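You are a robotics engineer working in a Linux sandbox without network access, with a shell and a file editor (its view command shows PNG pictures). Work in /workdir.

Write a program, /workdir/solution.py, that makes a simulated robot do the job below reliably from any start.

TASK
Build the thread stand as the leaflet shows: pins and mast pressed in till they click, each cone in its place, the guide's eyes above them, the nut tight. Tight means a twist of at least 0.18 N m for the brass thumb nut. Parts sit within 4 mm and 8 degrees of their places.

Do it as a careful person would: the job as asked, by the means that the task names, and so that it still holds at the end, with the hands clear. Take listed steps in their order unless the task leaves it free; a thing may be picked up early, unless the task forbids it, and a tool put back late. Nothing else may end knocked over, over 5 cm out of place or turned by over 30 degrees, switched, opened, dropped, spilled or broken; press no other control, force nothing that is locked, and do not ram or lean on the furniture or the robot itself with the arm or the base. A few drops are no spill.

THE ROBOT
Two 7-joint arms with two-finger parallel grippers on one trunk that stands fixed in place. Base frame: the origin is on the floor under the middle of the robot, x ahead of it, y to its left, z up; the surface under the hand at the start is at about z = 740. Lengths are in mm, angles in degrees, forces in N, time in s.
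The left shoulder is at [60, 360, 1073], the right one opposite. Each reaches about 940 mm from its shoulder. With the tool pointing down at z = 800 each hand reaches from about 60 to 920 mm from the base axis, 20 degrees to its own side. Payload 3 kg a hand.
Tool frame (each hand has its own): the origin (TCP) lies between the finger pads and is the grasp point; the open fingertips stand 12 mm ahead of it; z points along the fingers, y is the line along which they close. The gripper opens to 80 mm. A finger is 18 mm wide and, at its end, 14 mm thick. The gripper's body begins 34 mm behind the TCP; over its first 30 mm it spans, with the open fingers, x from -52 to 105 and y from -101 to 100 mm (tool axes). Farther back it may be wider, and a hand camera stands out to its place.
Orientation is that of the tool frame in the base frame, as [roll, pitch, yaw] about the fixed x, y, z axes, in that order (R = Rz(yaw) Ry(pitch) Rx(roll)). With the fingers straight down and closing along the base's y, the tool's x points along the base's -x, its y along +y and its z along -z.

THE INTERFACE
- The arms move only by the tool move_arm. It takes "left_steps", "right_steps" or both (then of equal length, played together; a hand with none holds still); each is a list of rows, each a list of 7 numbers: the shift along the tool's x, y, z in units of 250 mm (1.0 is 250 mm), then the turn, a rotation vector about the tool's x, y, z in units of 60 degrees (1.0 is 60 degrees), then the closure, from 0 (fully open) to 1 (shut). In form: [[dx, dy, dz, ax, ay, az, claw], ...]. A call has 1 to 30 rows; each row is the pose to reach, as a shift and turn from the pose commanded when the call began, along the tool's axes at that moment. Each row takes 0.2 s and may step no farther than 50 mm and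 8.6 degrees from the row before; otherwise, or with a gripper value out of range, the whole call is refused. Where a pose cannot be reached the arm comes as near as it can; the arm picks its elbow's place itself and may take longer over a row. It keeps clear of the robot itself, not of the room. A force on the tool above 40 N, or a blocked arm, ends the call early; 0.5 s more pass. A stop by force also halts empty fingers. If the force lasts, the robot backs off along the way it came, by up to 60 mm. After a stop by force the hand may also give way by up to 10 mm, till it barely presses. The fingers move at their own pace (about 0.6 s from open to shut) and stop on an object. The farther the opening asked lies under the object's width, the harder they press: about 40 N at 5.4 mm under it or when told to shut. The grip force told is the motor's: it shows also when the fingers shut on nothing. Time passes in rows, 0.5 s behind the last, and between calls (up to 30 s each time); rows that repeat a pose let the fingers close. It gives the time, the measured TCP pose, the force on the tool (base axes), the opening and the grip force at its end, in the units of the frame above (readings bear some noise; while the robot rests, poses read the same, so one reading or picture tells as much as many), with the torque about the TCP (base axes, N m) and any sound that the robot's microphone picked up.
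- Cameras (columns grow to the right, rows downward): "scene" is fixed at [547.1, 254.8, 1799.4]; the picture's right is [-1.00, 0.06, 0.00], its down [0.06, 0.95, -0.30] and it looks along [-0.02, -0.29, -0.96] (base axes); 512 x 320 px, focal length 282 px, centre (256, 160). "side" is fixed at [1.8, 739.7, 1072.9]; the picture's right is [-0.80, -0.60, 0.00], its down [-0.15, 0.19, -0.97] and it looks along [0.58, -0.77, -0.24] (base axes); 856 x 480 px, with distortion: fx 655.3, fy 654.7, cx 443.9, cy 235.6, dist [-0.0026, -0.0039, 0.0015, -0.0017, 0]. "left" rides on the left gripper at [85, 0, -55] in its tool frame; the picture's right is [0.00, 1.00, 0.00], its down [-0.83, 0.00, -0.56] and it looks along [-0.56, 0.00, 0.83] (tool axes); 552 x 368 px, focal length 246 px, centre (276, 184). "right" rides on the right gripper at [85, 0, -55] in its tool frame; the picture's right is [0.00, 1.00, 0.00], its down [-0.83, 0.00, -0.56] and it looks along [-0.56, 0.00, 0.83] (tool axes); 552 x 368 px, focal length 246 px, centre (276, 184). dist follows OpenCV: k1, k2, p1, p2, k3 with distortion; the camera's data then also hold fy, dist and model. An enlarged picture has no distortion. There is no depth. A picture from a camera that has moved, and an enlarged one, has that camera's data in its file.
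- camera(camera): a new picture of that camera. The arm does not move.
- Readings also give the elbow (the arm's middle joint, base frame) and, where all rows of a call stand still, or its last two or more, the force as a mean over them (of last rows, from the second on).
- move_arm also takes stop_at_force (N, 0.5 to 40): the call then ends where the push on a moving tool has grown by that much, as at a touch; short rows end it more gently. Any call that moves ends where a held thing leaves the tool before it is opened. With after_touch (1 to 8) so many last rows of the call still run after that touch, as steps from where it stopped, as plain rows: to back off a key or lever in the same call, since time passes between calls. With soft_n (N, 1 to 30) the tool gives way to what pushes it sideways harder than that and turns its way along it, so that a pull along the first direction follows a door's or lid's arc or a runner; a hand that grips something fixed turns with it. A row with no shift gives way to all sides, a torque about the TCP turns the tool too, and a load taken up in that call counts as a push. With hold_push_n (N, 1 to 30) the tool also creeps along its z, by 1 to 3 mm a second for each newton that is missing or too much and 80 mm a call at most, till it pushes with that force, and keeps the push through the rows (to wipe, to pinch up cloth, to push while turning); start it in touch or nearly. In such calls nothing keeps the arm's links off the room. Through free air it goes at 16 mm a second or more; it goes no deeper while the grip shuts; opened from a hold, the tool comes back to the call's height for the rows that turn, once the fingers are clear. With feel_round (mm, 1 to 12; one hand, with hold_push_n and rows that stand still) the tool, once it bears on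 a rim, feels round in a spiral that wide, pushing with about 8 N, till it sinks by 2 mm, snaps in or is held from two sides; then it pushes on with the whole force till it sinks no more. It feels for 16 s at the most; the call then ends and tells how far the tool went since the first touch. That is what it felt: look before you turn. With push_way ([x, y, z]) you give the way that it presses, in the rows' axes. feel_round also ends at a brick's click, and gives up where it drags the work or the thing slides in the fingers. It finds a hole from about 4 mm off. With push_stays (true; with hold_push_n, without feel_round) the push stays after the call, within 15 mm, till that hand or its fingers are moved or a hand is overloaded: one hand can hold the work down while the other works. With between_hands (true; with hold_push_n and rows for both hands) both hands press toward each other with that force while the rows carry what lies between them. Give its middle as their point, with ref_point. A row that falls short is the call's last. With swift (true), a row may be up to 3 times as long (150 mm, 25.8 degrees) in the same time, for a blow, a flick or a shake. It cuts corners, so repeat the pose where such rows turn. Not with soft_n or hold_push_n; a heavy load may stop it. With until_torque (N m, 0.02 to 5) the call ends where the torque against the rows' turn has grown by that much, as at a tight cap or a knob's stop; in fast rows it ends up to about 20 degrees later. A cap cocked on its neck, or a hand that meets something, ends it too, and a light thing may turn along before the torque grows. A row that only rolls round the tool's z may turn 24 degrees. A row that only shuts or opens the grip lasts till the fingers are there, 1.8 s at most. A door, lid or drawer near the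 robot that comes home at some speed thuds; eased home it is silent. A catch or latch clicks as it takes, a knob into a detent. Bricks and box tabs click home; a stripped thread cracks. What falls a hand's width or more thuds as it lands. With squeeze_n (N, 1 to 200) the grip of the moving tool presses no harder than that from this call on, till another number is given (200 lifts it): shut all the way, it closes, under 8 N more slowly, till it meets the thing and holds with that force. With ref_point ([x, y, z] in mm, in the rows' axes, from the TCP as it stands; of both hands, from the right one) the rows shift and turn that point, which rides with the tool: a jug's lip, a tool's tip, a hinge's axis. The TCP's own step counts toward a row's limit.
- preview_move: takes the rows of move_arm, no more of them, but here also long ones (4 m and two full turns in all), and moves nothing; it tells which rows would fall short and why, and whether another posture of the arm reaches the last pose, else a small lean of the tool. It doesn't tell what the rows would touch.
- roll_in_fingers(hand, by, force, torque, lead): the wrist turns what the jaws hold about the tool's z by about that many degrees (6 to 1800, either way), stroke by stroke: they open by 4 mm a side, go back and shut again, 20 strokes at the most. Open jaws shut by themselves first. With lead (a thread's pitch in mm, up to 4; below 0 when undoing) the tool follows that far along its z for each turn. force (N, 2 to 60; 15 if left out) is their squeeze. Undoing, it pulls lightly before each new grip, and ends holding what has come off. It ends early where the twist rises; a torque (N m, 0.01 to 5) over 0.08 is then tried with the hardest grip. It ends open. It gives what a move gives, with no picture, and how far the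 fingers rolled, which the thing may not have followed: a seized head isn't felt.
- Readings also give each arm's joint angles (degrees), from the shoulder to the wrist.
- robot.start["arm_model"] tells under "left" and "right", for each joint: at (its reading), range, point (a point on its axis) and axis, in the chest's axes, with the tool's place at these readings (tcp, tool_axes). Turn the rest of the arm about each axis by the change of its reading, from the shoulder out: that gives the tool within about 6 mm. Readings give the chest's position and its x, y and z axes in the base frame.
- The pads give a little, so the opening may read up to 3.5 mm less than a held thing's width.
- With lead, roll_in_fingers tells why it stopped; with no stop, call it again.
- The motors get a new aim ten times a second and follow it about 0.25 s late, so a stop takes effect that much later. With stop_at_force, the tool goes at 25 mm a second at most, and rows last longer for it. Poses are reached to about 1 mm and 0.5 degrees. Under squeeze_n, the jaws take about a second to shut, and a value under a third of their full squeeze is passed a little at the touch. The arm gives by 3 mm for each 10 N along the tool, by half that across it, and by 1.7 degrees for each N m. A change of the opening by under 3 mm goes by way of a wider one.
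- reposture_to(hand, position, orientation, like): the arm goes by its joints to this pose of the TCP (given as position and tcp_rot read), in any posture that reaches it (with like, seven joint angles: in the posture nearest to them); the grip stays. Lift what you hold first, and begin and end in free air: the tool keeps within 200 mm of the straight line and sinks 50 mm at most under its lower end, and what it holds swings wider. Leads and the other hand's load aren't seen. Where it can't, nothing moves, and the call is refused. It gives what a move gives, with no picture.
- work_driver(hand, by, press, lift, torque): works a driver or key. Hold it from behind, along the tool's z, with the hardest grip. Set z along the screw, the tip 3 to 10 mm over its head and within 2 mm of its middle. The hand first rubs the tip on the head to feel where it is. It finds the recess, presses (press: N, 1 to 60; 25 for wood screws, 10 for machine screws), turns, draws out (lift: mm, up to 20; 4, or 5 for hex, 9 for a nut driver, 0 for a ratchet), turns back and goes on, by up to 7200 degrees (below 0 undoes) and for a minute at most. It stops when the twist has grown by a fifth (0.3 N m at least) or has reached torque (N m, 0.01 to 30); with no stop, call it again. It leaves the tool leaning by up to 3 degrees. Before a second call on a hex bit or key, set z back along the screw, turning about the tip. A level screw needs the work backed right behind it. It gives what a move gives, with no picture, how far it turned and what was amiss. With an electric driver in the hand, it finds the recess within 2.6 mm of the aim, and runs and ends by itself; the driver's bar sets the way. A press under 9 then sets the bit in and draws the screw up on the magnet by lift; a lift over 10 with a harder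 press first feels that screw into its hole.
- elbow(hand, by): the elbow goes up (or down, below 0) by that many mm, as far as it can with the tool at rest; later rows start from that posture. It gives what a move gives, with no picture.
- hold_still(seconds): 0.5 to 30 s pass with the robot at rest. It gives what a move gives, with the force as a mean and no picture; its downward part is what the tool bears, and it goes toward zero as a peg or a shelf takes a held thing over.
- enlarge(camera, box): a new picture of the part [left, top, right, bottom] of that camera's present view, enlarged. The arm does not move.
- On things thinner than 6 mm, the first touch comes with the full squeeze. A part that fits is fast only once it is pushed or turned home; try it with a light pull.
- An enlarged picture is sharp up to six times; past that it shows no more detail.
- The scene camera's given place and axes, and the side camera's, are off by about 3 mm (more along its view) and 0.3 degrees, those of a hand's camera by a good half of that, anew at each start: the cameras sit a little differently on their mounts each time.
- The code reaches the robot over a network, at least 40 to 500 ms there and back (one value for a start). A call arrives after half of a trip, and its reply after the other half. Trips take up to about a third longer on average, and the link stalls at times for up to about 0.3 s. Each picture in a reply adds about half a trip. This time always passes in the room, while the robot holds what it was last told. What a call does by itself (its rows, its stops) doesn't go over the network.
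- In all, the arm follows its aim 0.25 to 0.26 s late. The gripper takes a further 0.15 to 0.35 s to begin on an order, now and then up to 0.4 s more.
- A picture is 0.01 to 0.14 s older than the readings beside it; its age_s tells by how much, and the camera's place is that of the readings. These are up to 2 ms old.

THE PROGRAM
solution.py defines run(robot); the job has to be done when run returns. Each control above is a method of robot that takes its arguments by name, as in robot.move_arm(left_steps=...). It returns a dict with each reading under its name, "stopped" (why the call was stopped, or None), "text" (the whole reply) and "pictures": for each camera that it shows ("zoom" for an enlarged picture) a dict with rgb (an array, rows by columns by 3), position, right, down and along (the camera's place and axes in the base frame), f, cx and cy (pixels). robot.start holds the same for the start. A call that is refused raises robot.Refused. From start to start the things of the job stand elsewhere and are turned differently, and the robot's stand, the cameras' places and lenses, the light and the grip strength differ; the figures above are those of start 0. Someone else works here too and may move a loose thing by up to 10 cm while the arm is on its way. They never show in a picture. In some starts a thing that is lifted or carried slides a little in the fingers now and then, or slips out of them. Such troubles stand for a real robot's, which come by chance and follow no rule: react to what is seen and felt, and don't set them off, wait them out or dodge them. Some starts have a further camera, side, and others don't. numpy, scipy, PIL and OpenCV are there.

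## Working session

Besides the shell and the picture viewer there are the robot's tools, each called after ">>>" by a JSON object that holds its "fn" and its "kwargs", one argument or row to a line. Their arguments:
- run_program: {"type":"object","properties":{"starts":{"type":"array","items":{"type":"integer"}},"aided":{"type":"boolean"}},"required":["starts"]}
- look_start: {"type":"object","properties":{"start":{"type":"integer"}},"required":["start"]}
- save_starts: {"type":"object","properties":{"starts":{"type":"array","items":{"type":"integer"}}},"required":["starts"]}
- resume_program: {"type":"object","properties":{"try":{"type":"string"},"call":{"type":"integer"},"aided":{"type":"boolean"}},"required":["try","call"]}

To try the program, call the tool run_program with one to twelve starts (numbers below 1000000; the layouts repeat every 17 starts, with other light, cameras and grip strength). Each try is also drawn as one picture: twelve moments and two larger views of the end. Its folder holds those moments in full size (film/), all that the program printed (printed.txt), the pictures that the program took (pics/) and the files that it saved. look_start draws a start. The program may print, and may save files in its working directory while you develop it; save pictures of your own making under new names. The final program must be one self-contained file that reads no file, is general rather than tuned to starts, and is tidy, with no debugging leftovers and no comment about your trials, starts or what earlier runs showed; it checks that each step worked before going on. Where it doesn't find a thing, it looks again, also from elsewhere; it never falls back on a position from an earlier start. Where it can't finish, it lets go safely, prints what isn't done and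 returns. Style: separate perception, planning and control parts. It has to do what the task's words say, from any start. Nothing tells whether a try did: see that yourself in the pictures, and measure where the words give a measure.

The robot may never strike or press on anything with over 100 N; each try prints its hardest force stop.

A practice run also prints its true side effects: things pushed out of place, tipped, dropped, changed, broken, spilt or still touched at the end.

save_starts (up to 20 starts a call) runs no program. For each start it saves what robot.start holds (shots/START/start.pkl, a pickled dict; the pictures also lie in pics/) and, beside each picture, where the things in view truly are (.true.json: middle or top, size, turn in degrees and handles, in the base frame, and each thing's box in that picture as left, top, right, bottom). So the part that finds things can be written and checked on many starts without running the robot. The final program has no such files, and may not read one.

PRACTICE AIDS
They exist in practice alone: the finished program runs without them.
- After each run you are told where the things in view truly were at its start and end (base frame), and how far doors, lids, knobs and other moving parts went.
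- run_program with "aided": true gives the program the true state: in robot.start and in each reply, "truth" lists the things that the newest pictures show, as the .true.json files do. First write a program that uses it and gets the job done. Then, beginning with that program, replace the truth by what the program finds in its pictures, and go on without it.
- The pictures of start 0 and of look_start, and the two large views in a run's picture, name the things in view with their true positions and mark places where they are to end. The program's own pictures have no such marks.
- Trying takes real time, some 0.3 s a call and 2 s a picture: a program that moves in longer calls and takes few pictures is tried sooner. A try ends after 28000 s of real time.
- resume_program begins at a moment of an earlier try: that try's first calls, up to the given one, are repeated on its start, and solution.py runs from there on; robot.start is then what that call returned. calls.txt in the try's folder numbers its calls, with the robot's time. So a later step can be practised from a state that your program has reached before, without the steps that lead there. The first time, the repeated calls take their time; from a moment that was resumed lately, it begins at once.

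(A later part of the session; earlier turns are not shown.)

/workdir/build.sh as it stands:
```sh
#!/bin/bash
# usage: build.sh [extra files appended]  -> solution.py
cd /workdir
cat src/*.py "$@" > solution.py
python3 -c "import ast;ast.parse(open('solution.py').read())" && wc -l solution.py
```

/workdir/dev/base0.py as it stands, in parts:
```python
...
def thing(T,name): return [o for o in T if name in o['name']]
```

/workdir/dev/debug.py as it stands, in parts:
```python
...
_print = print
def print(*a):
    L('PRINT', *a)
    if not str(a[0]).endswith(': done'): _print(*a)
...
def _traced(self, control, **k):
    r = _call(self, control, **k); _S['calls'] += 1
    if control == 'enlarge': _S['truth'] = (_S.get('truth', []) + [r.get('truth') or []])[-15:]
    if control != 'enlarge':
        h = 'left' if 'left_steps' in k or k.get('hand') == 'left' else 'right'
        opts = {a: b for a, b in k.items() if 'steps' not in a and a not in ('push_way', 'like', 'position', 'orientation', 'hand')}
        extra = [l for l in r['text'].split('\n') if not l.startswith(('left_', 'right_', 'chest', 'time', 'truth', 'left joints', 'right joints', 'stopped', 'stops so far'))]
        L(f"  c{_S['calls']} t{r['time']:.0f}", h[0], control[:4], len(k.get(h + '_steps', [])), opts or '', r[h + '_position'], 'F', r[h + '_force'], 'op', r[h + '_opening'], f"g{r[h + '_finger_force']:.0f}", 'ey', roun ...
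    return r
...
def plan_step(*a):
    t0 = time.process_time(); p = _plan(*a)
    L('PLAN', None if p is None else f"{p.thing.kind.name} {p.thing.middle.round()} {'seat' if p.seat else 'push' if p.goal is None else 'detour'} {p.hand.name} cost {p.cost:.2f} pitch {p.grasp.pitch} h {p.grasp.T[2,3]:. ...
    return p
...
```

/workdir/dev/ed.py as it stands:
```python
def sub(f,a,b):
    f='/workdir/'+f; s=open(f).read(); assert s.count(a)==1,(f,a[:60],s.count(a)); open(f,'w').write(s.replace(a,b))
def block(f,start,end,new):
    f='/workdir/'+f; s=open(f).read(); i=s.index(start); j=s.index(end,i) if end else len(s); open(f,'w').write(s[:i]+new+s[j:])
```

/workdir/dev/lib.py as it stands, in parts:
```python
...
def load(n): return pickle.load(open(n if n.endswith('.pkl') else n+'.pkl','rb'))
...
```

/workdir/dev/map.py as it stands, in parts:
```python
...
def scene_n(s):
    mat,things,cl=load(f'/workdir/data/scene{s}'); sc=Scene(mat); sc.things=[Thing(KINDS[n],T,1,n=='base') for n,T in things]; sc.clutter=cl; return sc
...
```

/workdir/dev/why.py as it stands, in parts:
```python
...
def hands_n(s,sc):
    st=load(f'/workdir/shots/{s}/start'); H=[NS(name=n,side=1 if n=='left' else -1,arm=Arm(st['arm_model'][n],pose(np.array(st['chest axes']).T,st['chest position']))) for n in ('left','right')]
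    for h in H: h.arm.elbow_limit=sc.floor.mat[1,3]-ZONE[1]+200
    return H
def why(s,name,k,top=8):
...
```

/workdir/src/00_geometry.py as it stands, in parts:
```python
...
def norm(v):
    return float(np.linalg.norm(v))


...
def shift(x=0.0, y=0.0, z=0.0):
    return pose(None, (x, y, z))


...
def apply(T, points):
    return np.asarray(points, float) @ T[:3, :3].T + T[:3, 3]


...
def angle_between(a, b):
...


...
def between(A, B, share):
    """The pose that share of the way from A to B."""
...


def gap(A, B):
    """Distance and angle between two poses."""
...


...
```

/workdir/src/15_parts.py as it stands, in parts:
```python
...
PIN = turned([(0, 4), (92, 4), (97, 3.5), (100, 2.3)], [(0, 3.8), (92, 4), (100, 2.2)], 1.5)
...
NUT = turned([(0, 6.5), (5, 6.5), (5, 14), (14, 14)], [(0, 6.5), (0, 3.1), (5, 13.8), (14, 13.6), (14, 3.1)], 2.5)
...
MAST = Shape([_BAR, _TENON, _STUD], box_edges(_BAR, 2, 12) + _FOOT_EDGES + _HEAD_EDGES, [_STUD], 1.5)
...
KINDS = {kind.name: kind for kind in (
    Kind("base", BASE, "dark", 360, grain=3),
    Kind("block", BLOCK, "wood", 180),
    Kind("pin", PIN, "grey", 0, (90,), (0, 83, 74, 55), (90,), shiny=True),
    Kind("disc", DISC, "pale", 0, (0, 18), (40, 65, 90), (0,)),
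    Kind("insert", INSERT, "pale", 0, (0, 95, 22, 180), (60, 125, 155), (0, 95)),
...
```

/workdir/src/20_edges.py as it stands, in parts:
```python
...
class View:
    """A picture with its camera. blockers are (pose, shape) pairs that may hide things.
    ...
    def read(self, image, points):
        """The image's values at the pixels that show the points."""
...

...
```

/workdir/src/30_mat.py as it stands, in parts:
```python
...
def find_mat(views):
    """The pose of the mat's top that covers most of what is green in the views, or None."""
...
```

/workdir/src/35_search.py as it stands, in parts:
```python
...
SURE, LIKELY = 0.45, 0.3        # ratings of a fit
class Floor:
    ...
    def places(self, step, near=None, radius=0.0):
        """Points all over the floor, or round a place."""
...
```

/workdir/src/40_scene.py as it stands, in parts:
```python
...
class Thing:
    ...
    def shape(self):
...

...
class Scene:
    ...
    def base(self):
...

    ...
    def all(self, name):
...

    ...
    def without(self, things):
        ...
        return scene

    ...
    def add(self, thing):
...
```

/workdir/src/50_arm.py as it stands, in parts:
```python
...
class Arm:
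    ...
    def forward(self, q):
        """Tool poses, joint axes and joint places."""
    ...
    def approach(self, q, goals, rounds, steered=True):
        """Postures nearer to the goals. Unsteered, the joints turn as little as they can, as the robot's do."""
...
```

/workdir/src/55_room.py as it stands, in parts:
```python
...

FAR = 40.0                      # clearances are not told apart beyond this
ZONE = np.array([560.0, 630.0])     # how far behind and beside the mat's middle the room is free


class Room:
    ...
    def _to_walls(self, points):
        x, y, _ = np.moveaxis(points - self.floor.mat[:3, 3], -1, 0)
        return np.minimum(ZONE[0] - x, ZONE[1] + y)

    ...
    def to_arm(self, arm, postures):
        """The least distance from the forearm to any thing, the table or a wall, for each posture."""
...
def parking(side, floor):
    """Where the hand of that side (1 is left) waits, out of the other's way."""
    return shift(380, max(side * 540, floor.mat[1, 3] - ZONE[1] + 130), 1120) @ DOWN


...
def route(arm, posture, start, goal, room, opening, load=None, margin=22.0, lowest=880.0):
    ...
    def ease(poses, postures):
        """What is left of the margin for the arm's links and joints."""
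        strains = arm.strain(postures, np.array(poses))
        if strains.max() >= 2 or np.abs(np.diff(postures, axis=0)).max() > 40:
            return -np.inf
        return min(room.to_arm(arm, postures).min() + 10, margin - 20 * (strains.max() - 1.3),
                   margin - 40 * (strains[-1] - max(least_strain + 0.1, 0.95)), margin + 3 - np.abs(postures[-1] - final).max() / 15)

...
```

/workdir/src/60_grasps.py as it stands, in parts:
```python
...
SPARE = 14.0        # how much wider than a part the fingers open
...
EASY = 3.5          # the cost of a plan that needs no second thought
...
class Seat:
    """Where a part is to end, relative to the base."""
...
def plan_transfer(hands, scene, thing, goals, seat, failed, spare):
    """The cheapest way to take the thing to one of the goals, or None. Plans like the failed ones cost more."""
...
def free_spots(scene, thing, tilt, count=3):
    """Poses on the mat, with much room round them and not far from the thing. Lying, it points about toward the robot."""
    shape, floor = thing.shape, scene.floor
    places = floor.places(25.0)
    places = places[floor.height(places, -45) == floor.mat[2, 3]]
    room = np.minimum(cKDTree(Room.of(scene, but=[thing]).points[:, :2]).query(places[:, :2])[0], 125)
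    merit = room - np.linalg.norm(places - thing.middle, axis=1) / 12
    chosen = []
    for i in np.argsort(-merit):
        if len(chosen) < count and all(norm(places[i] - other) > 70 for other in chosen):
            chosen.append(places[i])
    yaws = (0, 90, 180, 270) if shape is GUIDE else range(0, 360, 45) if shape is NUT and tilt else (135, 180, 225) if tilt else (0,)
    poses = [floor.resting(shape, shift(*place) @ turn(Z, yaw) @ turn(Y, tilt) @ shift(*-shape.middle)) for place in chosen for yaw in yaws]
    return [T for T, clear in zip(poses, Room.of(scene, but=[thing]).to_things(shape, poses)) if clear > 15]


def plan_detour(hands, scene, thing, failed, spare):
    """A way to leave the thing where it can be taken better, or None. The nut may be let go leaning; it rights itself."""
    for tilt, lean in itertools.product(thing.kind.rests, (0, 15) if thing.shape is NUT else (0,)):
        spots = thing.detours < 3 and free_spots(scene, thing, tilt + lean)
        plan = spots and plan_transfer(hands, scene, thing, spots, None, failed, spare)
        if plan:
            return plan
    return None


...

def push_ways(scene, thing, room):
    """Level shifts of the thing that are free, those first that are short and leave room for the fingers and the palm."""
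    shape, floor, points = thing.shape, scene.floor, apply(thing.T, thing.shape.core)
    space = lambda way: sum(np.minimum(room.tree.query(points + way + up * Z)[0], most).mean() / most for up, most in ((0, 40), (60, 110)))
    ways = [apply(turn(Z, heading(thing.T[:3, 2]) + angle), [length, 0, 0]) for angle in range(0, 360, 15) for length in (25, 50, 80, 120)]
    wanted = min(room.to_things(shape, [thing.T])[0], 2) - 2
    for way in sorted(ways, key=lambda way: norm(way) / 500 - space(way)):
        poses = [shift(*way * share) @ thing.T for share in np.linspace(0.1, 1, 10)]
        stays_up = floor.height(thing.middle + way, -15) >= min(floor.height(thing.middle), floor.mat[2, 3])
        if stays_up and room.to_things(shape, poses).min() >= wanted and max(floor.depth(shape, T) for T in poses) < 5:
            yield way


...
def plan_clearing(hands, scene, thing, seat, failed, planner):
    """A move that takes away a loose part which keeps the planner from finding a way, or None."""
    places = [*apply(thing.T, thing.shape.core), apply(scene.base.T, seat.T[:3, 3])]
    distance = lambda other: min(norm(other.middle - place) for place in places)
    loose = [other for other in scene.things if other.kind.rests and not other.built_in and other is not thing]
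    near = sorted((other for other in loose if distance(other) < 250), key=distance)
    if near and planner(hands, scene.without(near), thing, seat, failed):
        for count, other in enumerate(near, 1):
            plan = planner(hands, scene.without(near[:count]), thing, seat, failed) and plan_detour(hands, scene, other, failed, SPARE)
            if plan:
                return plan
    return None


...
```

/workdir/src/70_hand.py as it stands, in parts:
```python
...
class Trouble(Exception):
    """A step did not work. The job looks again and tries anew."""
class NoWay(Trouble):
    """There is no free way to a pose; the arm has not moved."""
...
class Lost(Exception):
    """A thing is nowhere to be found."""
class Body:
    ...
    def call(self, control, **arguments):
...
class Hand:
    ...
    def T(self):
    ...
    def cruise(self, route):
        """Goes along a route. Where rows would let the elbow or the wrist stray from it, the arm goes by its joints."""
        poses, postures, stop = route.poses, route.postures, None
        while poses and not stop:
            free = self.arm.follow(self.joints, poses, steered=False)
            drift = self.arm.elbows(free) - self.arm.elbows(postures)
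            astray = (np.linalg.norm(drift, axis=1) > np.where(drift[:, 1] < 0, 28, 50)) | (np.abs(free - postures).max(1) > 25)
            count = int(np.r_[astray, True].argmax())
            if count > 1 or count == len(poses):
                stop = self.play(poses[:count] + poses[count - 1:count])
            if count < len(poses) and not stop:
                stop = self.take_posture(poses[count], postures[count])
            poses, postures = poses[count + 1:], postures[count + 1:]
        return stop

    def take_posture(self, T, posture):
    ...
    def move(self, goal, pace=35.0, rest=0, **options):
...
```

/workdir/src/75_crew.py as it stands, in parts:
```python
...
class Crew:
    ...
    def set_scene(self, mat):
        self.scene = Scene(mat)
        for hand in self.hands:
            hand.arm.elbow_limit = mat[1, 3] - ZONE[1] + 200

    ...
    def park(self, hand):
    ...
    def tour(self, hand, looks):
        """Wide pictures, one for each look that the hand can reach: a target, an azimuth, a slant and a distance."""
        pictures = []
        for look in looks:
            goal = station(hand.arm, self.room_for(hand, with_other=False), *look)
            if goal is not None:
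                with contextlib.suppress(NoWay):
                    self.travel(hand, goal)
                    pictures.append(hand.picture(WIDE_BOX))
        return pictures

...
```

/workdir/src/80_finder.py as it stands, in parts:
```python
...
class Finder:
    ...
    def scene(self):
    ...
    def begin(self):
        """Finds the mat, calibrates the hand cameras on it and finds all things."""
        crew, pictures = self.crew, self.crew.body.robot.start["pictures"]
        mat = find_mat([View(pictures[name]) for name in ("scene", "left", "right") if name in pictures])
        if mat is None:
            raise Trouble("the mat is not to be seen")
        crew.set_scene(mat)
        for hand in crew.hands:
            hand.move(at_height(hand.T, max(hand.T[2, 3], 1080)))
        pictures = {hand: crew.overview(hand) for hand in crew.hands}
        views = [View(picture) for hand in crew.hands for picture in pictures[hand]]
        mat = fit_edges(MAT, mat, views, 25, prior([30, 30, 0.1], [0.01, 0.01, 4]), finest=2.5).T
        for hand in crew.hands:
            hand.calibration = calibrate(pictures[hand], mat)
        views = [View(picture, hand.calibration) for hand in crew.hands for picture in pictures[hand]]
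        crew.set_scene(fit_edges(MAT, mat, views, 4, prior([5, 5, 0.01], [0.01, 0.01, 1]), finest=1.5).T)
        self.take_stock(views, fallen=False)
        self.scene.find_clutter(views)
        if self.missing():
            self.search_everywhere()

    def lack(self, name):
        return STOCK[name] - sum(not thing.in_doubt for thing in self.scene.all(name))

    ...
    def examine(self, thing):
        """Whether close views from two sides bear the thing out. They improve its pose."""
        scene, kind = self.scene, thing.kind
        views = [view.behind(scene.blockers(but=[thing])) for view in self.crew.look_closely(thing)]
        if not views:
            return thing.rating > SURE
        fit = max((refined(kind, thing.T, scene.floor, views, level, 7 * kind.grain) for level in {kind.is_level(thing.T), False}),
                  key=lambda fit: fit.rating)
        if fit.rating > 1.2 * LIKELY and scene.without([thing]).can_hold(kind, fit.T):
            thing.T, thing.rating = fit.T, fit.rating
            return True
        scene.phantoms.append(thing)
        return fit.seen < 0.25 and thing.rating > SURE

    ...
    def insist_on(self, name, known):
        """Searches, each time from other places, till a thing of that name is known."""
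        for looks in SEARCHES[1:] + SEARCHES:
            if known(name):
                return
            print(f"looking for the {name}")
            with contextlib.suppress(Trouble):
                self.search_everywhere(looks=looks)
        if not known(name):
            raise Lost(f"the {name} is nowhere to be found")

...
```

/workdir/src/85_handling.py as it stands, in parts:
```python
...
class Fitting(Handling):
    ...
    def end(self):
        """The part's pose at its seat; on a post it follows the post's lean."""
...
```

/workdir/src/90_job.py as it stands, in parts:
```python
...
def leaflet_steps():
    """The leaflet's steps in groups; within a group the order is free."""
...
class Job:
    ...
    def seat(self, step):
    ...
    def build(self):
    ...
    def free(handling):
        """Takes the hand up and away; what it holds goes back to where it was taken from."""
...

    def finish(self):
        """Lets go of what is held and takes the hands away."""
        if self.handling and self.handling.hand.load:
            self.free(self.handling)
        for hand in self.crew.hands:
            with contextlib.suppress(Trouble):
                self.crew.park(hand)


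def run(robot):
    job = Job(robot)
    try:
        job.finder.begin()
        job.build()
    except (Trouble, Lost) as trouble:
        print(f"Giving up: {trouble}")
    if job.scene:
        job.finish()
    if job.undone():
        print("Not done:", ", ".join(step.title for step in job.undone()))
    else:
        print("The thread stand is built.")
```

View /workdir/pics/t.png

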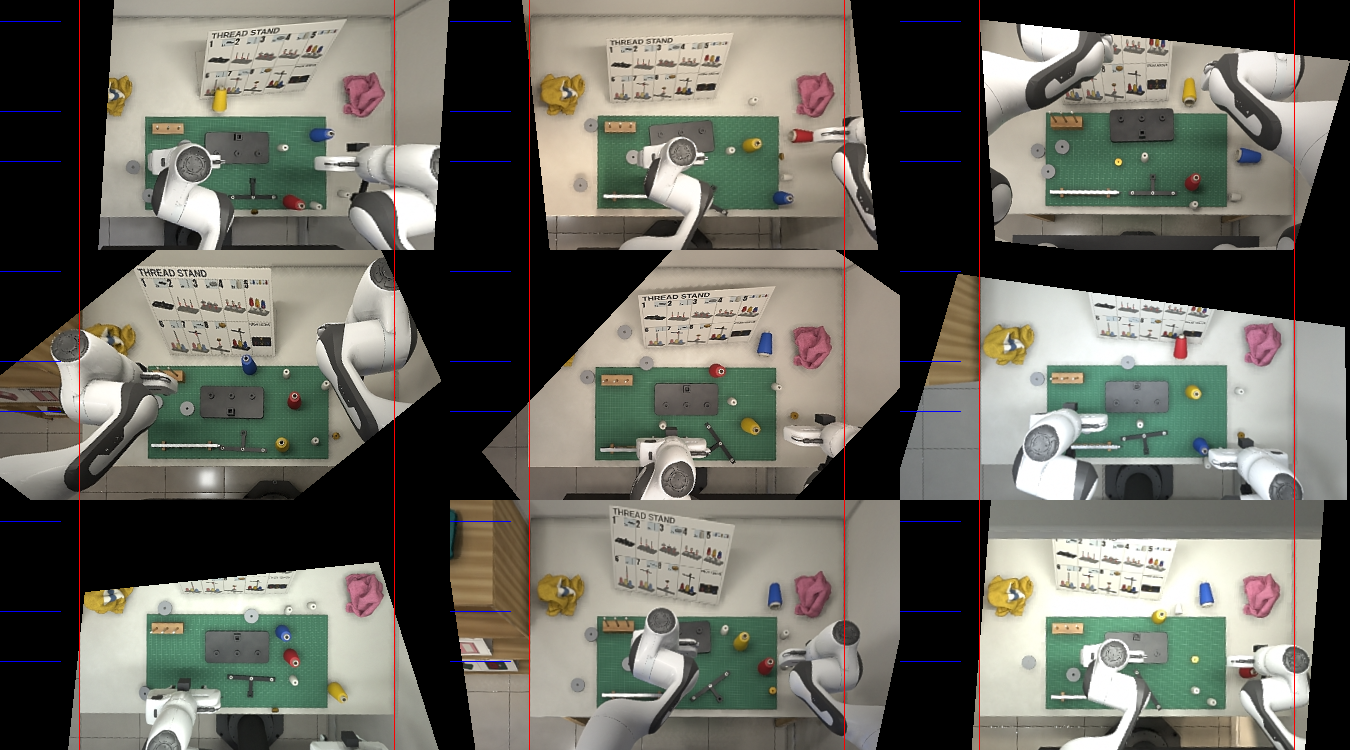

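```bash
cd /workdir; export OMP_NUM_THREADS=1 OPENBLAS_NUM_THREADS=1; python3 - <<'E'
exec(open('dev/ed.py').read())
sub('src/55_room.py','''FAR = 40.0                      # clearances are not told apart beyond this
ZONE = np.array([560.0, 630.0])     # how far behind and beside the mat's middle the room is free
''','''FAR = 40.0          # clearances are not told apart beyond this
# The room round the table, from the mat's middle: walls behind it and to its right, a cabinet at its left end.
BACK_WALL, RIGHT_WALL, CABINET_FRONT, CABINET_SIDE = 560.0, -630.0, 70.0, 625.0
''')
sub('src/55_room.py','''        return np.minimum(ZONE[0] - x, ZONE[1] + y)''','''        return np.min([BACK_WALL - x, y - RIGHT_WALL, np.maximum(CABINET_FRONT - x, CABINET_SIDE - y)], 0)''')
sub('src/55_room.py','floor.mat[1, 3] - ZONE[1] + 130','floor.mat[1, 3] + RIGHT_WALL + 130')
sub('src/75_crew.py','mat[1, 3] - ZONE[1] + 200','mat[1, 3] + RIGHT_WALL + 200')
sub('src/80_finder.py','''        if fit.rating > 1.2 * LIKELY and scene''','''        if fit.rating + max(thing.rating - 0.55, 0) / 2 > 1.2 * LIKELY and scene''')
E
grep -n ZONE src/*.py dev/debug.py dev/inject.py; ls data | head -50
(python3 dev/dry.py -q 0 1 2 3 4 5 6 7 > /tmp/d1.txt 2>&1 &); timeout 570 python3 dev/dry.py -q 8 9 10 11 12 13 15 > /tmp/d2.txt 2>&1; cat /tmp/d1.txt /tmp/d2.txt | cut -c1-200
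```

```text
cal.pkl
scene0.pkl
scene1.pkl
scene10.pkl
scene11.pkl
scene12.pkl
scene13.pkl
scene14.pkl
scene15.pkl
scene16.pkl
scene2.pkl
scene3.pkl
scene4.pkl
scene5.pkl
scene6.pkl
scene7.pkl
scene8.pkl
scene9.pkl
survey0.pkl
survey1.pkl
survey10.pkl
survey11.pkl
survey12.pkl
survey13.pkl
survey14.pkl
survey15.pkl
survey16.pkl
survey2.pkl
survey3.pkl
survey4.pkl
survey5.pkl
survey6.pkl
survey7.pkl
survey8.pkl
survey9.pkl
== layout 0
  PRINT The thread stand is built.
   t 836 calls 436 pics 122 repostures 14 stray 6.4 wall 119
== layout 1
  PRINT The thread stand is built.
   t 908 calls 465 pics 125 repostures 18 stray 11.3 wall 62
== layout 2
   ended strained 1.09 right from [  24.   11.  -12.  132.   51.   37. -110.] at [  -6.   -1.  -13.  168.   56.   37. -161.] solve [  -5.   -1.  -15.  168.   56.   37. -160.] 1.09
  PRINT The thread stand is built.
   t 867 calls 452 pics 123 repostures 15 stray 8.2 wall 70
== layout 3
  PRINT The thread stand is built.
   t 834 calls 445 pics 121 repostures 19 stray 6.5 wall 49
== layout 4
  PRINT The thread stand is built.
   t 798 calls 432 pics 122 repostures 13 stray 3.3 wall 52
== layout 5
  PRINT The thread stand is built.
   t 807 calls 438 pics 124 repostures 10 stray 5.9 wall 104
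== layout 6
== layout 8
 nut: l0.0 p0.0 s0.0 p70 20s cpu9
  PRINT the nut is not where it was; trying again
   t 740 calls 408 pics 116 repostures 13 stray 10.2 wall 77
== layout 9
   ended strained 1.2 right from [ 20.  39.  23.  90. -17.  54.   4.] at [   5.    1.    3.  160. -141.    5.  -16.] solve [ -83.  -24.   98.  174.  -34.  -30. -111.] 2.59
 right insert: None  0s cpu163
  PRINT there is no way to take the insert; trying again
   t 511 calls 279 pics 77 repostures 11 stray 10.8 wall 106
== layout 10
  PRINT The thread stand is built.
   t 855 calls 468 pics 129 repostures 15 stray 9.0 wall 51
== layout 11
  PRINT The thread stand is built.
   t 784 calls 433 pics 122 repostures 18 stray 5.5 wall 49
== layout 12
  PRINT The thread stand is built.
   t 843 calls 465 pics 124 repostures 25 stray 7.8 wall 56
== layout 13
```

```bash
cd /workdir; sleep 120; tail -7 /tmp/d1.txt | cut -c1-200; python3 - <<'E'
exec(open('/workdir/dev/lib.py').read())
for s in (8,9):
    mat,things,cl=load(f'/workdir/data/scene{s}')
    print(s,[(n,apply(T,KINDS[n].shape.middle).round().tolist(),round(angle_between(T[:3,2],Z))) for n,T in things if n in('insert','nut')])
E
grep -a -E "PLAN nut" runs/*_start{8,25,42}/log.txt | cut -c1-200
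```

```text
   t 807 calls 438 pics 124 repostures 10 stray 5.9 wall 104
== layout 6
  PRINT The thread stand is built.
   t 812 calls 436 pics 125 repostures 9 stray 7.4 wall 52
== layout 7
  PRINT The thread stand is built.
   t 751 calls 411 pics 123 repostures 4 stray 6.2 wall 123
8 [('insert', [426.0, -265.0, 768.0], 0), ('insert', [677.0, -115.0, 759.0], 0), ('insert', [446.0, -371.0, 759.0], 0), ('nut', [274.0, -205.0, 756.0], 0)]
9 [('insert', [517.0, -13.0, 768.0], 0), ('insert', [362.0, -276.0, 763.0], 22), ('insert', [882.0, 119.0, 756.0], 104), ('nut', [467.0, -415.0, 747.0], 0)]
runs/030_start42/log.txt:PLAN nut [ 273. -205.  755.] detour right cost 1.21 pitch 43 h 17 op 42 slide 0 out [0. 0. 0.] pick y 135 place z [-0.48 -0.48 -0.73] 1s
runs/030_start42/log.txt:PLAN nut [ 389. -209.  756.] seat right cost 1.65 pitch 0 h 16 op 42 slide 0 out [0. 0. 0.] pick y 120 place z [-0. -0. -1.] 0s
runs/030_start42/log.txt:PLAN nut [ 422. -161.  756.] seat left cost 0.96 pitch 0 h 16 op 42 slide 0 out [0. 0. 0.] pick y 45 place z [-0. -0. -1.] 0s
```

```bash
cd /workdir; export OMP_NUM_THREADS=1 OPENBLAS_NUM_THREADS=1; cat /tmp/d2.txt | tail -7; cat dev/why.py | head -40; ls runs/030_start42/state*; ls runs | grep -E "start(8|25|42|59)$"
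```

```text
== layout 11
  PRINT The thread stand is built.
   t 784 calls 433 pics 122 repostures 18 stray 5.5 wall 49
== layout 12
  PRINT The thread stand is built.
   t 843 calls 465 pics 124 repostures 25 stray 7.8 wall 56
== layout 13
__name__='x'; exec(open('/workdir/dev/map.py').read())
from types import SimpleNamespace as NS
def hands_n(s,sc):
    st=load(f'/workdir/shots/{s}/start'); H=[NS(name=n,side=1 if n=='left' else -1,arm=Arm(st['arm_model'][n],pose(np.array(st['chest axes']).T,st['chest position']))) for n in ('left','right')]
    for h in H: h.arm.elbow_limit=sc.floor.mat[1,3]-ZONE[1]+200
    return H
def why(s,name,k,top=8):
    sc=scene_n(s); H=hands_n(s,sc); t=sc.all(name)[k]
    if t.shape in (CONE,): sc.things=[x for x in sc.things if x.shape not in (DISC,INSERT)]
    print('==',s,name,t.middle,'axis',t.T[:3,2])
    room=Room.of(sc,but=[t]); itself=Room(sc.floor,[apply(t.T,t.shape.points)]); rows=[]
    for g in grasps(t.kind):
        op=min(80,g.width+SPARE); parts=np.array([upright_spin(t)@x for x in spins(t.kind)]); ok=_off_floor(room,parts@g.T,op)
        G=parts[ok]@g.T
        if not len(G): continue
        for h in H:
            q,st=h.arm.solve(G); ar=room.to_arm(h.arm,q); rc=reach_costs(h,G,room)
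            for i in np.flatnonzero(st<1.6):
                path=[raised(G[i],z) for z in (0,10,22,36,55)]
                rows.append((g.pitch,h.name[0],g.T[2,3],room.to_hand(path,op).min(),itself.to_hand(path,op).min(),st[i],ar[i],rc[i],q[i],G[i]))
    for p in sorted({r[0] for r in rows}):
        r=max((r for r in rows if r[0]==p),key=lambda r:min(r[3]-2,r[4]*4-6,r[6]/2-2,(1-r[5])*20))
        print(f'p{p:4.0f} {r[1]} h{r[2]:.0f} clear {r[3]:.0f} self {r[4]:.0f} strain {r[5]:.2f} arm {r[6]:.0f} cost {r[7]:.1f} q',r[8].round().astype(int),'z',r[9][:3,2])
    return sc,H,t
if len(sys.argv)>1 and sys.argv[0].endswith('why.py'):
    for a in sys.argv[1:]:
        s,n,k=a.split(','); sc,H,t=why(int(s),n,int(k))
    print(H[1].arm.low,H[1].arm.high,H[1].arm.rest)
runs/030_start42/state0042.pkl
runs/030_start42/state0072.pkl
runs/030_start42/state0105.pkl
runs/030_start42/state0126.pkl
runs/030_start42/state0145.pkl
runs/030_start42/state0187.pkl
runs/030_start42/state0205.pkl
runs/030_start42/state0239.pkl
runs/030_start42/state0263.pkl
runs/030_start42/state0291.pkl
runs/030_start42/state0330.pkl
runs/030_start42/state0362.pkl
runs/030_start42/state0389.pkl
runs/030_start42/state0407.pkl
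runs/030_start42/state0423.pkl
runs/030_start42/state0451.pkl
runs/030_start42/state0478.pkl
runs/030_start42/state0508.pkl
runs/030_start42/state0534.pkl
runs/030_start42/state0553.pkl
runs/030_start42/state0585.pkl
runs/030_start42/state0614.pkl
runs/030_start42/state0659.pkl
runs/030_start42/state0689.pkl
runs/030_start42/state0713.pkl
runs/030_start42/state0743.pkl
008_start8
020_start25
030_start42
```

```bash
cd /workdir; export OMP_NUM_THREADS=1 OPENBLAS_NUM_THREADS=1; sed -i 's/-ZONE\[1\]+200/+RIGHT_WALL+200/' dev/why.py; cat dev/map.py | head -12; ps aux | grep dry.py | head -3; timeout 300 python3 dev/why.py 8,nut,0; python3 - <<'E'
import json
for s in (8,25):
  for n in ('scene',):
    d=json.load(open(f'/workdir/shots/{s}/pics/000_{n}.true.json'))
    d=d if isinstance(d,list) else list(d.values())[0]
    print([o for o in d if 'nut' in o['name']])
E
```

```text
exec(open('/workdir/dev/lib.py').read())
def topmap(sc,extra=(),k=0.62,tag=''):
    im=np.full((int(880*k),int(1400*k),3),255,np.uint8)
    px=lambda p:np.c_[(720-p[:,1])*k,(1130-p[:,0])*k].astype(np.int32)
    cv2.polylines(im,[px(apply(sc.floor.mat,[(-185,-360,0),(185,-360,0),(185,360,0),(-185,360,0)]))],True,(0,160,0))
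    wy=sc.floor.mat[1,3]-650; cv2.polylines(im,[px(np.array([[200,wy],[1130,wy]]))],False,(0,0,0))
    for u in px(sc.clutter): cv2.circle(im,tuple(map(int,u)),1,(255,150,255),-1)
    col={'red':(220,0,0),'yel':(200,170,0),'blu':(0,0,220),'dis':(120,120,120),'ins':(0,170,170),'nut':(255,120,0),'gui':(0,0,0),'lea':(200,200,200)}
    for t in sorted(sc.things,key=lambda t:t.kind.name!='leaflet'):
        for u in px(apply(t.T,t.shape.points)): im[np.clip(u[1],0,im.shape[0]-1),np.clip(u[0],0,im.shape[1]-1)]=col.get(t.kind.name[:3],(130,80,20))
        if t.shape in (CONE,INSERT): cv2.circle(im,tuple(map(int,px(apply(t.T,[[0,0,t.shape.middle[2]*2]]))[0])),2,(0,0,0),-1)
    for pts in extra:
agent    24258  0.0  0.0   4320  2640 ?        S    09:28   0:00 grep dry.py
== 8 nut [ 274.18 -204.86  755.83] axis [ 0. -0.  1.]
p -25 l h18 clear 22 self 7 strain 0.26 arm 109 cost 1.1 q [ 96  41 -27 123 -22   2  70] z [ 0.37 -0.21 -0.91]
p   0 l h18 clear 13 self 7 strain 0.00 arm 165 cost inf q [ 52  40  17 113 -21  31 -37] z [-0.  0. -1.]
p  25 l h19 clear 26 self 7 strain 0.00 arm 172 cost inf q [ 61  47  15  95 -33  62 -25] z [ 0.21  0.37 -0.91]
p  43 l h17 clear 37 self 7 strain 0.00 arm 127 cost 0.9 q [ 69  38   7 116 -91  39 -40] z [ 0.66 -0.18 -0.73]
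[-164.  -99. -164.    6. -164.  -33. -209.] [164.  99. 164. 174. 164. 179. 119.] [  1.08 -10.97   1.72 135.96   0.4   55.02   2.52]Traceback (most recent call last):
  File "<stdin>", line 6, in <module>
TypeError: 'float' object is not iterable
```

```bash
cd /workdir; export OMP_NUM_THREADS=1 OPENBLAS_NUM_THREADS=1; cat /tmp/d2.txt | tail -6; cat > /tmp/t8.py <<'E'
__name__='x'; import sys; sys.argv=['x']; exec(open('/workdir/dev/why.py').read())
sc=scene_n(8); H=hands_n(8,sc); print(sc.floor.mat[:3,3],sc.base.T[:3,3])
G=leaflet_steps(); used=set()
for st in sum(G[:-1],[]):
    t=next(t for t in sc.all(st.kind) if t not in used); used.add(t); t.T=sc.base.T@shift(*st.seat); t.built_in=True
nut=sc.all('nut')[0]; st=G[-1][0]; seat=Seat(shift(*st.seat),st.depth,0,sc.all('mast')[0],True)
for tilt,lean in itertools.product((0,90),(0,15)):
    spots=free_spots(sc,nut,tilt+lean); print(tilt,lean,[T[:3,3].round() for T in spots][:4])
    p=plan_transfer(H,sc,nut,spots,None,[],SPARE); print(p and (p.hand.name,p.cost,p.grasp.pitch,p.goal[:3,3]))
    if p: q=plan_transfer(H,sc.without([nut]),Thing(nut.kind,p.goal),[sc.base.T@seat.T],seat,(),SPARE); print('  then',q and (q.hand.name,q.cost))
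p=plan_step(H,sc,[nut],seat,[]); print(p.hand.name,p.cost,p.goal,p.way_out)
E
python3 /tmp/t8.py
```

```text
  PRINT The thread stand is built.
   t 784 calls 433 pics 122 repostures 18 stray 5.5 wall 49
== layout 12
  PRINT The thread stand is built.
   t 843 calls 465 pics 124 repostures 25 stray 7.8 wall 56
== layout 13
[463.37  60.15 748.99] [577.24  98.6  748.57]
0 0 [array([ 339., -206.,  749.]), array([ 342., -131.,  749.]), array([ 414., -208.,  749.])]
('right', np.float64(1.1958088821534885), 43, array([ 339.02, -205.67,  748.99]))
  then None
0 15 [array([ 337., -206.,  751.]), array([ 338., -207.,  751.]), array([ 339., -207.,  751.]), array([ 340., -207.,  751.])]
('right', np.float64(1.1413585639354797), 43, array([ 415.25, -207.01,  750.59]))
  then ('right', np.float64(1.7570393435429996))
90 0 [array([ 332., -206.,  763.]), array([ 334., -211.,  763.]), array([ 339., -213.,  763.]), array([ 344., -211.,  763.])]
None
90 15 [array([ 332., -206.,  766.]), array([ 334., -210.,  766.]), array([ 339., -212.,  766.]), array([ 344., -210.,  766.])]
None
left 0.0 None [28.4  12.42  0.  ]
```

```bash
cd /workdir; export OMP_NUM_THREADS=1 OPENBLAS_NUM_THREADS=1; python3 - <<'E'
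exec(open('dev/ed.py').read())
f='src/60_grasps.py'
block(f,'def plan_detour(','def push_ways(','''def detours(hands, scene, thing, failed, spare):
    """Ways to leave the thing where it can be taken better. The nut may be let go leaning; it rights itself."""
    for tilt, lean in itertools.product(thing.kind.rests, (0, 15) if thing.shape is NUT else (0,)):
        spots = thing.detours < 3 and free_spots(scene, thing, tilt + lean)
        plan = spots and plan_transfer(hands, scene, thing, spots, None, failed, spare)
        if plan:
            yield plan


def plan_move(hands, scene, thing, seat, failed):
    """The move that takes the thing to the seat, or a detour that makes this easier, or None."""
    goals = [scene.base.T @ seat.T]

    def helps(detour):
        turns_it_over = abs(detour.goal[2, 2] - thing.T[2, 2]) > 0.15
        return turns_it_over or plan_transfer(hands, scene.without([thing]), Thing(thing.kind, detour.goal), goals, seat, (), SPARE)

    for spare in (SPARE, SPARE / 2):
        direct = plan_transfer(hands, scene, thing, goals, seat, failed, spare)
        if direct and (direct.cost < EASY or thing.detours > 1 or thing.shape in (PIN, MAST)):
            return direct
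        detour = next((plan for plan in detours(hands, scene, thing, failed, spare) if direct or helps(plan)), None)
        if direct or detour:
            return detour if detour and (not direct or detour.cost + 1.5 < direct.cost) else direct
    return None


''')
sub(f,"and plan_detour(hands, scene, other, failed, SPARE)","and next(detours(hands, scene, other, failed, SPARE), None)")
sub(f,'''    """Poses on the mat, with much room round them and not far from the thing. Lying, it points about toward the robot."""''','''    """Poses on the mat, with much room round them, near the thing and not close to the robot. Lying, it points about toward the robot."""''')
sub(f,"merit = room - np.linalg.norm(places - thing.middle, axis=1) / 12","merit = room - np.linalg.norm(places - thing.middle, axis=1) / 12 - np.maximum(400 - places[:, 0], 0) / 2")
E
grep -n "plan_detour" src/*.py dev/debug.py dev/inject.py; sed -n '/^def detours/,/^def push_ways/p' src/60_grasps.py | tail -5; python3 /tmp/t8.py | tail -1
(python3 dev/dry.py -q 8 13 15 > /tmp/d1.txt 2>&1 &); timeout 400 python3 dev/dry.py -q 14 16 1 > /tmp/d2.txt 2>&1; cat /tmp/d1.txt /tmp/d2.txt | cut -c1-200
```

```text
            return detour if detour and (not direct or detour.cost + 1.5 < direct.cost) else direct
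    return None


def push_ways(scene, thing, room):
 [   0.      0.      0.      1.  ]] [0. 0. 0.]
== layout 8
  PRINT The thread stand is built.
   t 824 calls 456 pics 125 repostures 18 stray 10.2 wall 77
== layout 13
   hop stray [36.  4.] right [ 385. -111.  886.] [ -6.   6.  50. 143. -34.  50. -11.] [-57. -16. 102. 145.  -5.  46. -29.]
   hop stray [27.  3.] right [ 407. -122.  894.] [-65. -17.  98. 143.  26.  57. -28.] [-33.   8.  64. 142.   4.  50. -10.]
  PRINT The thread stand is built.
   t 861 calls 479 pics 125 repostures 41 stray 36.0 wall 72
== layout 15
  PRINT The thread stand is built.
   t 843 calls 451 pics 125 repostures 17 stray 5.6 wall 80
== layout 14
  PRINT The thread stand is built.
   t 882 calls 472 pics 127 repostures 19 stray 10.3 wall 46
== layout 16
   ended strained 1.3 right from [ 34.  17.   2. 138.  -5.  45.  -5.] at [ 15.  12.  26. 160.  33.  -7. -38.] solve [ 15.  11.  25. 161.  26.  -7. -33.] 1.27
  PRINT The thread stand is built.
   t 924 calls 480 pics 126 repostures 20 stray 5.7 wall 45
== layout 1
  PRINT The thread stand is built.
   t 908 calls 465 pics 125 repostures 18 stray 11.3 wall 62
```

```bash
cd /workdir; export OMP_NUM_THREADS=1 OPENBLAS_NUM_THREADS=1; python3 - <<'E'
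exec(open('dev/ed.py').read())
f='src/70_hand.py'
sub(f,'''                stop = self.take_posture(poses[count], postures[count])
            poses, postures = poses[count + 1:], postures[count + 1:]
        return stop
''','''                stop = self.hop(poses[count], postures[count])
            poses, postures = poses[count + 1:], postures[count + 1:]
        return stop

    def hop(self, T, posture):
        """Goes by the joints to a pose close by, in stages, so that the tool strays little."""
        start, first = self.T, self.joints
        for share in np.linspace(0, 1, 2 + int(np.abs(posture - first).max() / 32))[1:]:
            goal = between(start, T, share)
            stop = self.take_posture(goal, self.arm.approach((first + share * (posture - first))[None], goal[None], 4, steered=False)[0])
            if stop:
                return stop
        return None
''')
f='src/90_job.py'
sub(f,'''    except (Trouble, Lost) as trouble:
        print(f"Giving up: {trouble}")
''','''    except (Trouble, Lost) as trouble:
        print(f"Giving up: {trouble}")
''')
E
timeout 400 python3 dev/dry.py -q 13 2>&1 | cut -c1-200
```

```text
== layout 13
   hop stray [27.  2.] right [ 385. -111.  886.] [-28.  12.  72. 143. -40.  55.  -5.] [-57. -16. 102. 145.  -5.  46. -29.]
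   hop stray [21.  2.] right [ 397. -128.  893.] [-65. -17.  98. 143.  26.  57. -28.] [-42.  10.  73. 143.  -1.  51.  -6.]
  PRINT The thread stand is built.
   t 864 calls 481 pics 125 repostures 43 stray 26.9 wall 72
```

```bash
cd /workdir; export OMP_NUM_THREADS=1 OPENBLAS_NUM_THREADS=1; python3 - <<'E'
exec(open('dev/ed.py').read())
f='src/70_hand.py'
block(f,'    def hop(','    def take_posture(','''    def hop(self, T, posture, halvings=2):
        """Goes by the joints to a pose close by; in halves, if the tool would stray on the way."""
        middle, half_way = between(self.T, T, 0.5), (self.joints + posture)[None] / 2
        if halvings and gap(self.arm.forward(half_way)[0][0], middle)[0] > 12:
            half_way = self.arm.approach(half_way, middle[None], 4, steered=False)[0]
            return self.hop(middle, half_way, halvings - 1) or self.hop(T, posture, halvings - 1)
        return self.take_posture(T, posture)

''')
E
timeout 400 python3 dev/dry.py -q 13 2>&1 | cut -c1-200
```

```text
== layout 13
   hop stray [28.  2.] right [ 387. -108.  886.] [-28.  12.  72. 143. -40.  55.  -5.] [-56. -18. 101. 145.  -3.  45. -31.]
   hop stray [18.  0.] right [ 393. -131.  892.] [-65. -17.  98. 143.  26.  57. -28.] [-50.  17.  81. 143. -13.  53.   2.]
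  PRINT The thread stand is built.
   t 867 calls 483 pics 125 repostures 45 stray 27.8 wall 72
```

```bash
cd /workdir; export OMP_NUM_THREADS=1 OPENBLAS_NUM_THREADS=1; cp backup/src_034/70_hand.py src/70_hand.py; python3 - <<'E'
exec(open('dev/ed.py').read())
f='src/55_room.py'
sub(f,'''        return min(room.to_arm(arm, postures).min() + 10, margin - 20 * (strains.max() - 1.3),
''','''        places = np.array(poses)[:, :3, 3]
        strays = np.linalg.norm(arm.forward((postures[1:] + postures[:-1]) / 2)[0][:, :3, 3] - (places[1:] + places[:-1]) / 2, axis=1)
        return min(room.to_arm(arm, postures).min() + 10, margin - 20 * (strains.max() - 1.3), margin + 6 - strays.max(initial=0) / 2,
''')
E
(python3 dev/dry.py -q 12 3 > /tmp/d1.txt 2>&1 &); timeout 400 python3 dev/dry.py -q 13 1 2>&1 | cut -c1-200; cat /tmp/d1.txt
```

```text
== layout 13
  PRINT The thread stand is built.
   t 870 calls 480 pics 125 repostures 39 stray 8.5 wall 67
== layout 1
  PRINT The thread stand is built.
   t 908 calls 465 pics 125 repostures 18 stray 11.3 wall 62
== layout 12
  PRINT The thread stand is built.
   t 843 calls 465 pics 124 repostures 25 stray 7.8 wall 56
== layout 3
```

```bash
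cd /workdir; python3 - <<'E'
import glob,re,numpy as np
for f in sorted(glob.glob('runs/0[23]*/log.txt')):
    L=open(f,errors='ignore').read().split('\n'); pick=None
    for i,l in enumerate(L):
        if l.startswith('PLAN'): plan=l[5:45]; pick=None; t0=None
        m=re.match(r'\s+c(\d+) t(\d+) (\w) \w+ \d+ .*?\[([-\d., ]+)\] F .* op ([\d.]+) g(\d+)',l)
        if m:
            p=np.array(m[4].split(','),float)
            if pick is None and int(m[6])>10 and float(m[5])>3: pick=p; t0=int(m[2])
            if 'left the tool' in l and pick is not None: print(f[5:16],plan,'| at',p.round(),'d',(p-pick).round(),'dt',int(m[2])-t0,'thud' in l)
E
```

```text
027_start34 disc [578.08 150.45 752.56] direct right | at [566. 127. 890.] d [ -8. -24. 125.] dt 6 True
027_start37 pin [648.5  370.9  803.91] direct left c | at [600. 206. 915.] d [ -49. -165.   80.] dt 6 False
029_start37 pin [619. 255. 753.] detour left cost 3. | at [616. 270. 816.] d [-0.  1. 54.] dt 4 False
030_start46 pin [590. 341. 804.] seat left cost 0.30 | at [518. 225. 914.] d [ -71. -115.   79.] dt 14 False
032_start46 pin [590. 381. 804.] seat left cost 0.16 | at [547. 197. 915.] d [ -42. -183.   80.] dt 15 False
035_start9/ pin [698. 270. 804.] seat left cost 0.17 | at [686. 205. 915.] d [-11. -65.  80.] dt 4 False
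035_start9/ disc [692. 400. 744.] seat left cost 3.0 | at [679. 366. 915.] d [-12. -34. 160.] dt 5 True
035_start9/ guide [434. -32. 754.] seat left cost 0. | at [434. -26. 911.] d [ -9.   7. 148.] dt 5 False
```

```bash
cd /workdir; export OMP_NUM_THREADS=1 OPENBLAS_NUM_THREADS=1; python3 - <<'E'
exec(open('dev/ed.py').read())
f='src/80_finder.py'
sub(f,'''        crew, pictures = self.crew, self.crew.body.robot.start["pictures"]
        mat = find_mat([View(pictures[name]) for name in ("scene", "left", "right") if name in pictures])
        if mat is None:
            raise Trouble("the mat is not to be seen")
        crew.set_scene(mat)
''','''        crew, mat = self.crew, self.locate_mat()
        crew.set_scene(mat)
''')
sub(f,'''    def lack(self, name):''','''    def locate_mat(self):
        """The mat's rough pose, from the first pictures, or else from new ones with the hands higher and nearer to the robot."""
        body, cameras = self.crew.body, ("scene", "left", "right")
        pictures = body.robot.start["pictures"]
        for _ in range(3):
            mat = find_mat([View(pictures[name]) for name in cameras if name in pictures])
            if mat is not None:
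                return mat
            for hand in self.crew.hands:
                hand.move(shift(-60, 0, 80) @ hand.T, stop_at_force=10)
            pictures = {name: body.call("camera", camera=name)["pictures"][name] for name in cameras}
        raise Lost("the mat is nowhere to be found")

    def lack(self, name):''')
f='src/75_crew.py'
sub(f,"with contextlib.suppress(NoWay):","with contextlib.suppress(Trouble):")
E
grep -n "NoWay" src/*.py; grep -rn '"camera"\|robot.camera' dev/*.py | head -3
```

```text
src/70_hand.py:12:class NoWay(Trouble):
src/75_crew.py:63:            raise NoWay(f"the {hand.name} hand finds no free way")
```

```bash
cd /workdir; export OMP_NUM_THREADS=1 OPENBLAS_NUM_THREADS=1; python3 - <<'E'
exec(open('dev/ed.py').read())
sub('src/70_hand.py','''class NoWay(Trouble):
    """There is no free way to a pose; the arm has not moved."""


''','')
sub('src/75_crew.py','raise NoWay(','raise Trouble(')
f='src/90_job.py'
s=open(f).read(); s=s[:s.index('    def finish(self):')]+'''    def finish(self):
        """Lets go of what is held, takes the hands away and tells how far the job has come."""
        if self.handling and self.handling.hand.load:
            self.free(self.handling)
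        for hand in self.crew.hands if self.scene else ():
            with contextlib.suppress(Trouble):
                self.crew.park(hand)
        undone = [step.title for step in self.undone()]
        print(f"Not done: {', '.join(undone)}." if undone else "The thread stand is built.")


def run(robot):
    job = Job(robot)
    try:
        job.finder.begin()
        job.build()
    except Exception as error:      # whatever has gone wrong, the hands still have to let go and leave
        print(f"Giving up: {error!r}")
    job.finish()
'''
open(f,'w').write(s)
E
cat > /tmp/cfg.py <<'E'

def run(robot):
    job = Job(robot); n=[0]; f=find_mat
    def fm(v):
        n[0]+=1; m=f(v); _print(n, None if m is None else m[:3,3]); return m if n[0]>2 else None
    globals()['find_mat']=fm
    _print(job.finder.locate_mat()[:3,3], [h.T[:3,3] for h in job.crew.hands])
E
./build.sh dev/debug.py /tmp/cfg.py
```

```text
2889 solution.py
```

>>> {"fn": "run_program", "kwargs": {
  "starts": [10],
  "aided": true
}}

```text
start 10: the program crashed; ended at 9 s after 3 calls; force stops 0; side effects: none; picture: runs/036_start10/film.png
truly, at the start (base frame, mm): thread stand base middle [673.0, 100.0, 771.0], turned -90.0 degrees; grey cone disc middle [822.0, 386.0, 749.0], turned -51.0 degrees; white cone insert middle [544.0, -122.0, 768.0], turned -105.0 degrees; red thread cone middle [640.0, -108.0, 800.0], turned -100.0 degrees; grey cone disc middle [793.0, 44.0, 753.0], turned -136.0 degrees; white cone insert middle [817.0, -101.0, 763.0], turned 148.0 degrees; yellow thread cone middle [506.0, -286.0, 791.0], turned -71.0 degrees; grey cone disc middle [485.0, 462.0, 752.0], turned -158.0 degrees; white cone insert middle [834.0, -193.0, 759.0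], turned -84.0 degrees; blue thread cone middle [733.0, -76.0, 800.0], turned 91.0 degrees; thread guide middle [514.0, 45.0, 754.0], turned 87.0 degrees; steel spool pin middle [748.0, 410.0, 804.0], turned -90.0 degrees; steel spool pin middle [748.0, 370.0, 804.0], turned -90.0 degrees; steel spool pin middle [748.0, 330.0, 804.0], turned -90.0 degrees; square mast middle [478.0, 294.0, 769.0], turned 120.0 degrees; brass thumb nut middle [422.0, -52.0, 752.0], turned -88.0 degrees
truly, at the end (base frame, mm): thread stand base middle [673.0, 100.0, 771.0], turned -90.0 degrees; grey cone disc middle [822.0, 386.0, 749.0], turned -51.0 degrees; white cone insert middle [544.0, -122.0, 768.0], turned -105.0 degrees; red thread cone middle [640.0, -108.0, 800.0], turned -100.0 degrees; grey cone disc middle [793.0, 44.0, 753.0], turned -136.0 degrees; white cone insert middle [817.0, -101.0, 763.0], turned 148.0 degrees; yellow thread cone middle [506.0, -286.0, 791.0], turned -71.0 degrees; grey cone disc middle [485.0, 462.0, 752.0], turned -158.0 degrees; white cone insert middle [834.0, -193.0, 759.0], turned -84.0 degrees; blue thread cone middle [733.0, -76.0, 800.0], turned 91.0 degrees; thread guide middle [514.0, 45.0, 754.0], turned 87.0 degrees; steel spool pin middle [748.0, 410.0, 804.0], turned -90.0 degrees; steel spool pin middle [748.0, 370.0, 804.0], turned -90.0 degrees; steel spool pin middle [748.0, 330.0, 804.0], turned -90.0 degrees; square mast middle [478.0, 294.0, 769.0], turned 120.0 degrees; brass thumb nut middle [422.0, -52.0, 752.0], turned -88.0 degrees
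[1] [620.  102.5 749. ]
Traceback (most recent call last):
  File "solution.py", line 2889, in run
    _print(job.finder.locate_mat()[:3,3], [h.T[:3,3] for h in job.crew.hands])
           ~~~~~~~~~~~~~~~~~~~~~^^
  File "solution.py", line 2180, in locate_mat
    pictures = {name: body.call("camera", camera=name)["pictures"][name] for name in cameras}
                      ~~~~~~~~~^^^^^^^^^^^^^^^^^^^^^^^
  File "solution.py", line 2790, in _traced
    L(f"  c{_S['calls']} t{r['time']:.0f}", h[0], control[:4], len(k.get(h + '_steps', [])), opts or '', r[h + '_position'], 'F', r[h + '_force'], 'op', r[h + '_opening'], f"g{r[h + '_finger_force']:.0f}", 'ey', round(r[h + '_elbow'][1]), r['stopped'] or '', ' | '.join(extra)[:200])
                           ~^^^^^^^^
KeyError: 'time'
```

```bash
cd /workdir; sed -i "s/    if control != 'enlarge':/    if control not in ('enlarge', 'camera'):/" dev/debug.py; ./build.sh dev/debug.py /tmp/cfg.py
```

```text
2889 solution.py
```

>>> {"fn": "run_program", "kwargs": {
  "starts": [10],
  "aided": true
}}

```text
start 10: the program ran to its end; ended at 19 s after 10 calls; force stops 0; side effects: none; picture: runs/037_start10/film.png
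truly, at the start (base frame, mm): thread stand base middle [673.0, 100.0, 771.0], turned -90.0 degrees; grey cone disc middle [822.0, 386.0, 749.0], turned -51.0 degrees; white cone insert middle [544.0, -122.0, 768.0], turned -105.0 degrees; red thread cone middle [640.0, -108.0, 800.0], turned -100.0 degrees; grey cone disc middle [793.0, 44.0, 753.0], turned -136.0 degrees; white cone insert middle [817.0, -101.0, 763.0], turned 148.0 degrees; yellow thread cone middle [506.0, -286.0, 791.0], turned -71.0 degrees; grey cone disc middle [485.0, 462.0, 752.0], turned -158.0 degrees; white cone insert middle [834.0, -193.0, 759.0], turned -84.0 degrees; blue thread cone middle [733.0, -76.0, 800.0], turned 91.0 degrees; thread guide middle [514.0, 45.0, 754.0], turned 87.0 degrees; steel spool pin middle [748.0, 410.0, 804.0], turned -90.0 degrees; steel spool pin middle [748.0, 370.0, 804.0], turned -90.0 degrees; steel spool pin middle [748.0, 330.0, 804.0], turned -90.0 degrees; square mast middle [478.0, 294.0, 769.0], turned 120.0 degrees; brass thumb nut middle [422.0, -52.0, 752.0], turned -88.0 degrees
truly, at the end (base frame, mm): thread stand base middle [673.0, 100.0, 771.0], turned -90.0 degrees; grey cone disc middle [822.0, 386.0, 749.0], turned -51.0 degrees; white cone insert middle [544.0, -122.0, 768.0], turned -105.0 degrees; red thread cone middle [640.0, -108.0, 800.0], turned -100.0 degrees; grey cone disc middle [793.0, 44.0, 753.0], turned -136.0 degrees; white cone insert middle [817.0, -101.0, 763.0], turned 148.0 degrees; yellow thread cone middle [506.0, -286.0, 791.0], turned -71.0 degrees; grey cone disc middle [485.0, 462.0, 752.0], turned -158.0 degrees; white cone insert middle [834.0, -193.0, 759.0], turned -84.0 degrees; blue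 thread cone middle [733.0, -76.0, 800.0], turned 91.0 degrees; thread guide middle [514.0, 45.0, 754.0], turned 87.0 degrees; steel spool pin middle [748.0, 410.0, 804.0], turned -90.0 degrees; steel spool pin middle [748.0, 370.0, 804.0], turned -90.0 degrees; steel spool pin middle [748.0, 330.0, 804.0], turned -90.0 degrees; square mast middle [478.0, 294.0, 769.0], turned 120.0 degrees; brass thumb nut middle [422.0, -52.0, 752.0], turned -88.0 degrees
[1] [620.  102.5 749. ]
[2] [620.  102.5 749. ]
[3] [617.5 102.5 749. ]
[617.5 102.5 749. ] [array([ 487.9,  252.6, 1156.9]), array([ 353.3, -198.6, 1181.7])]
```

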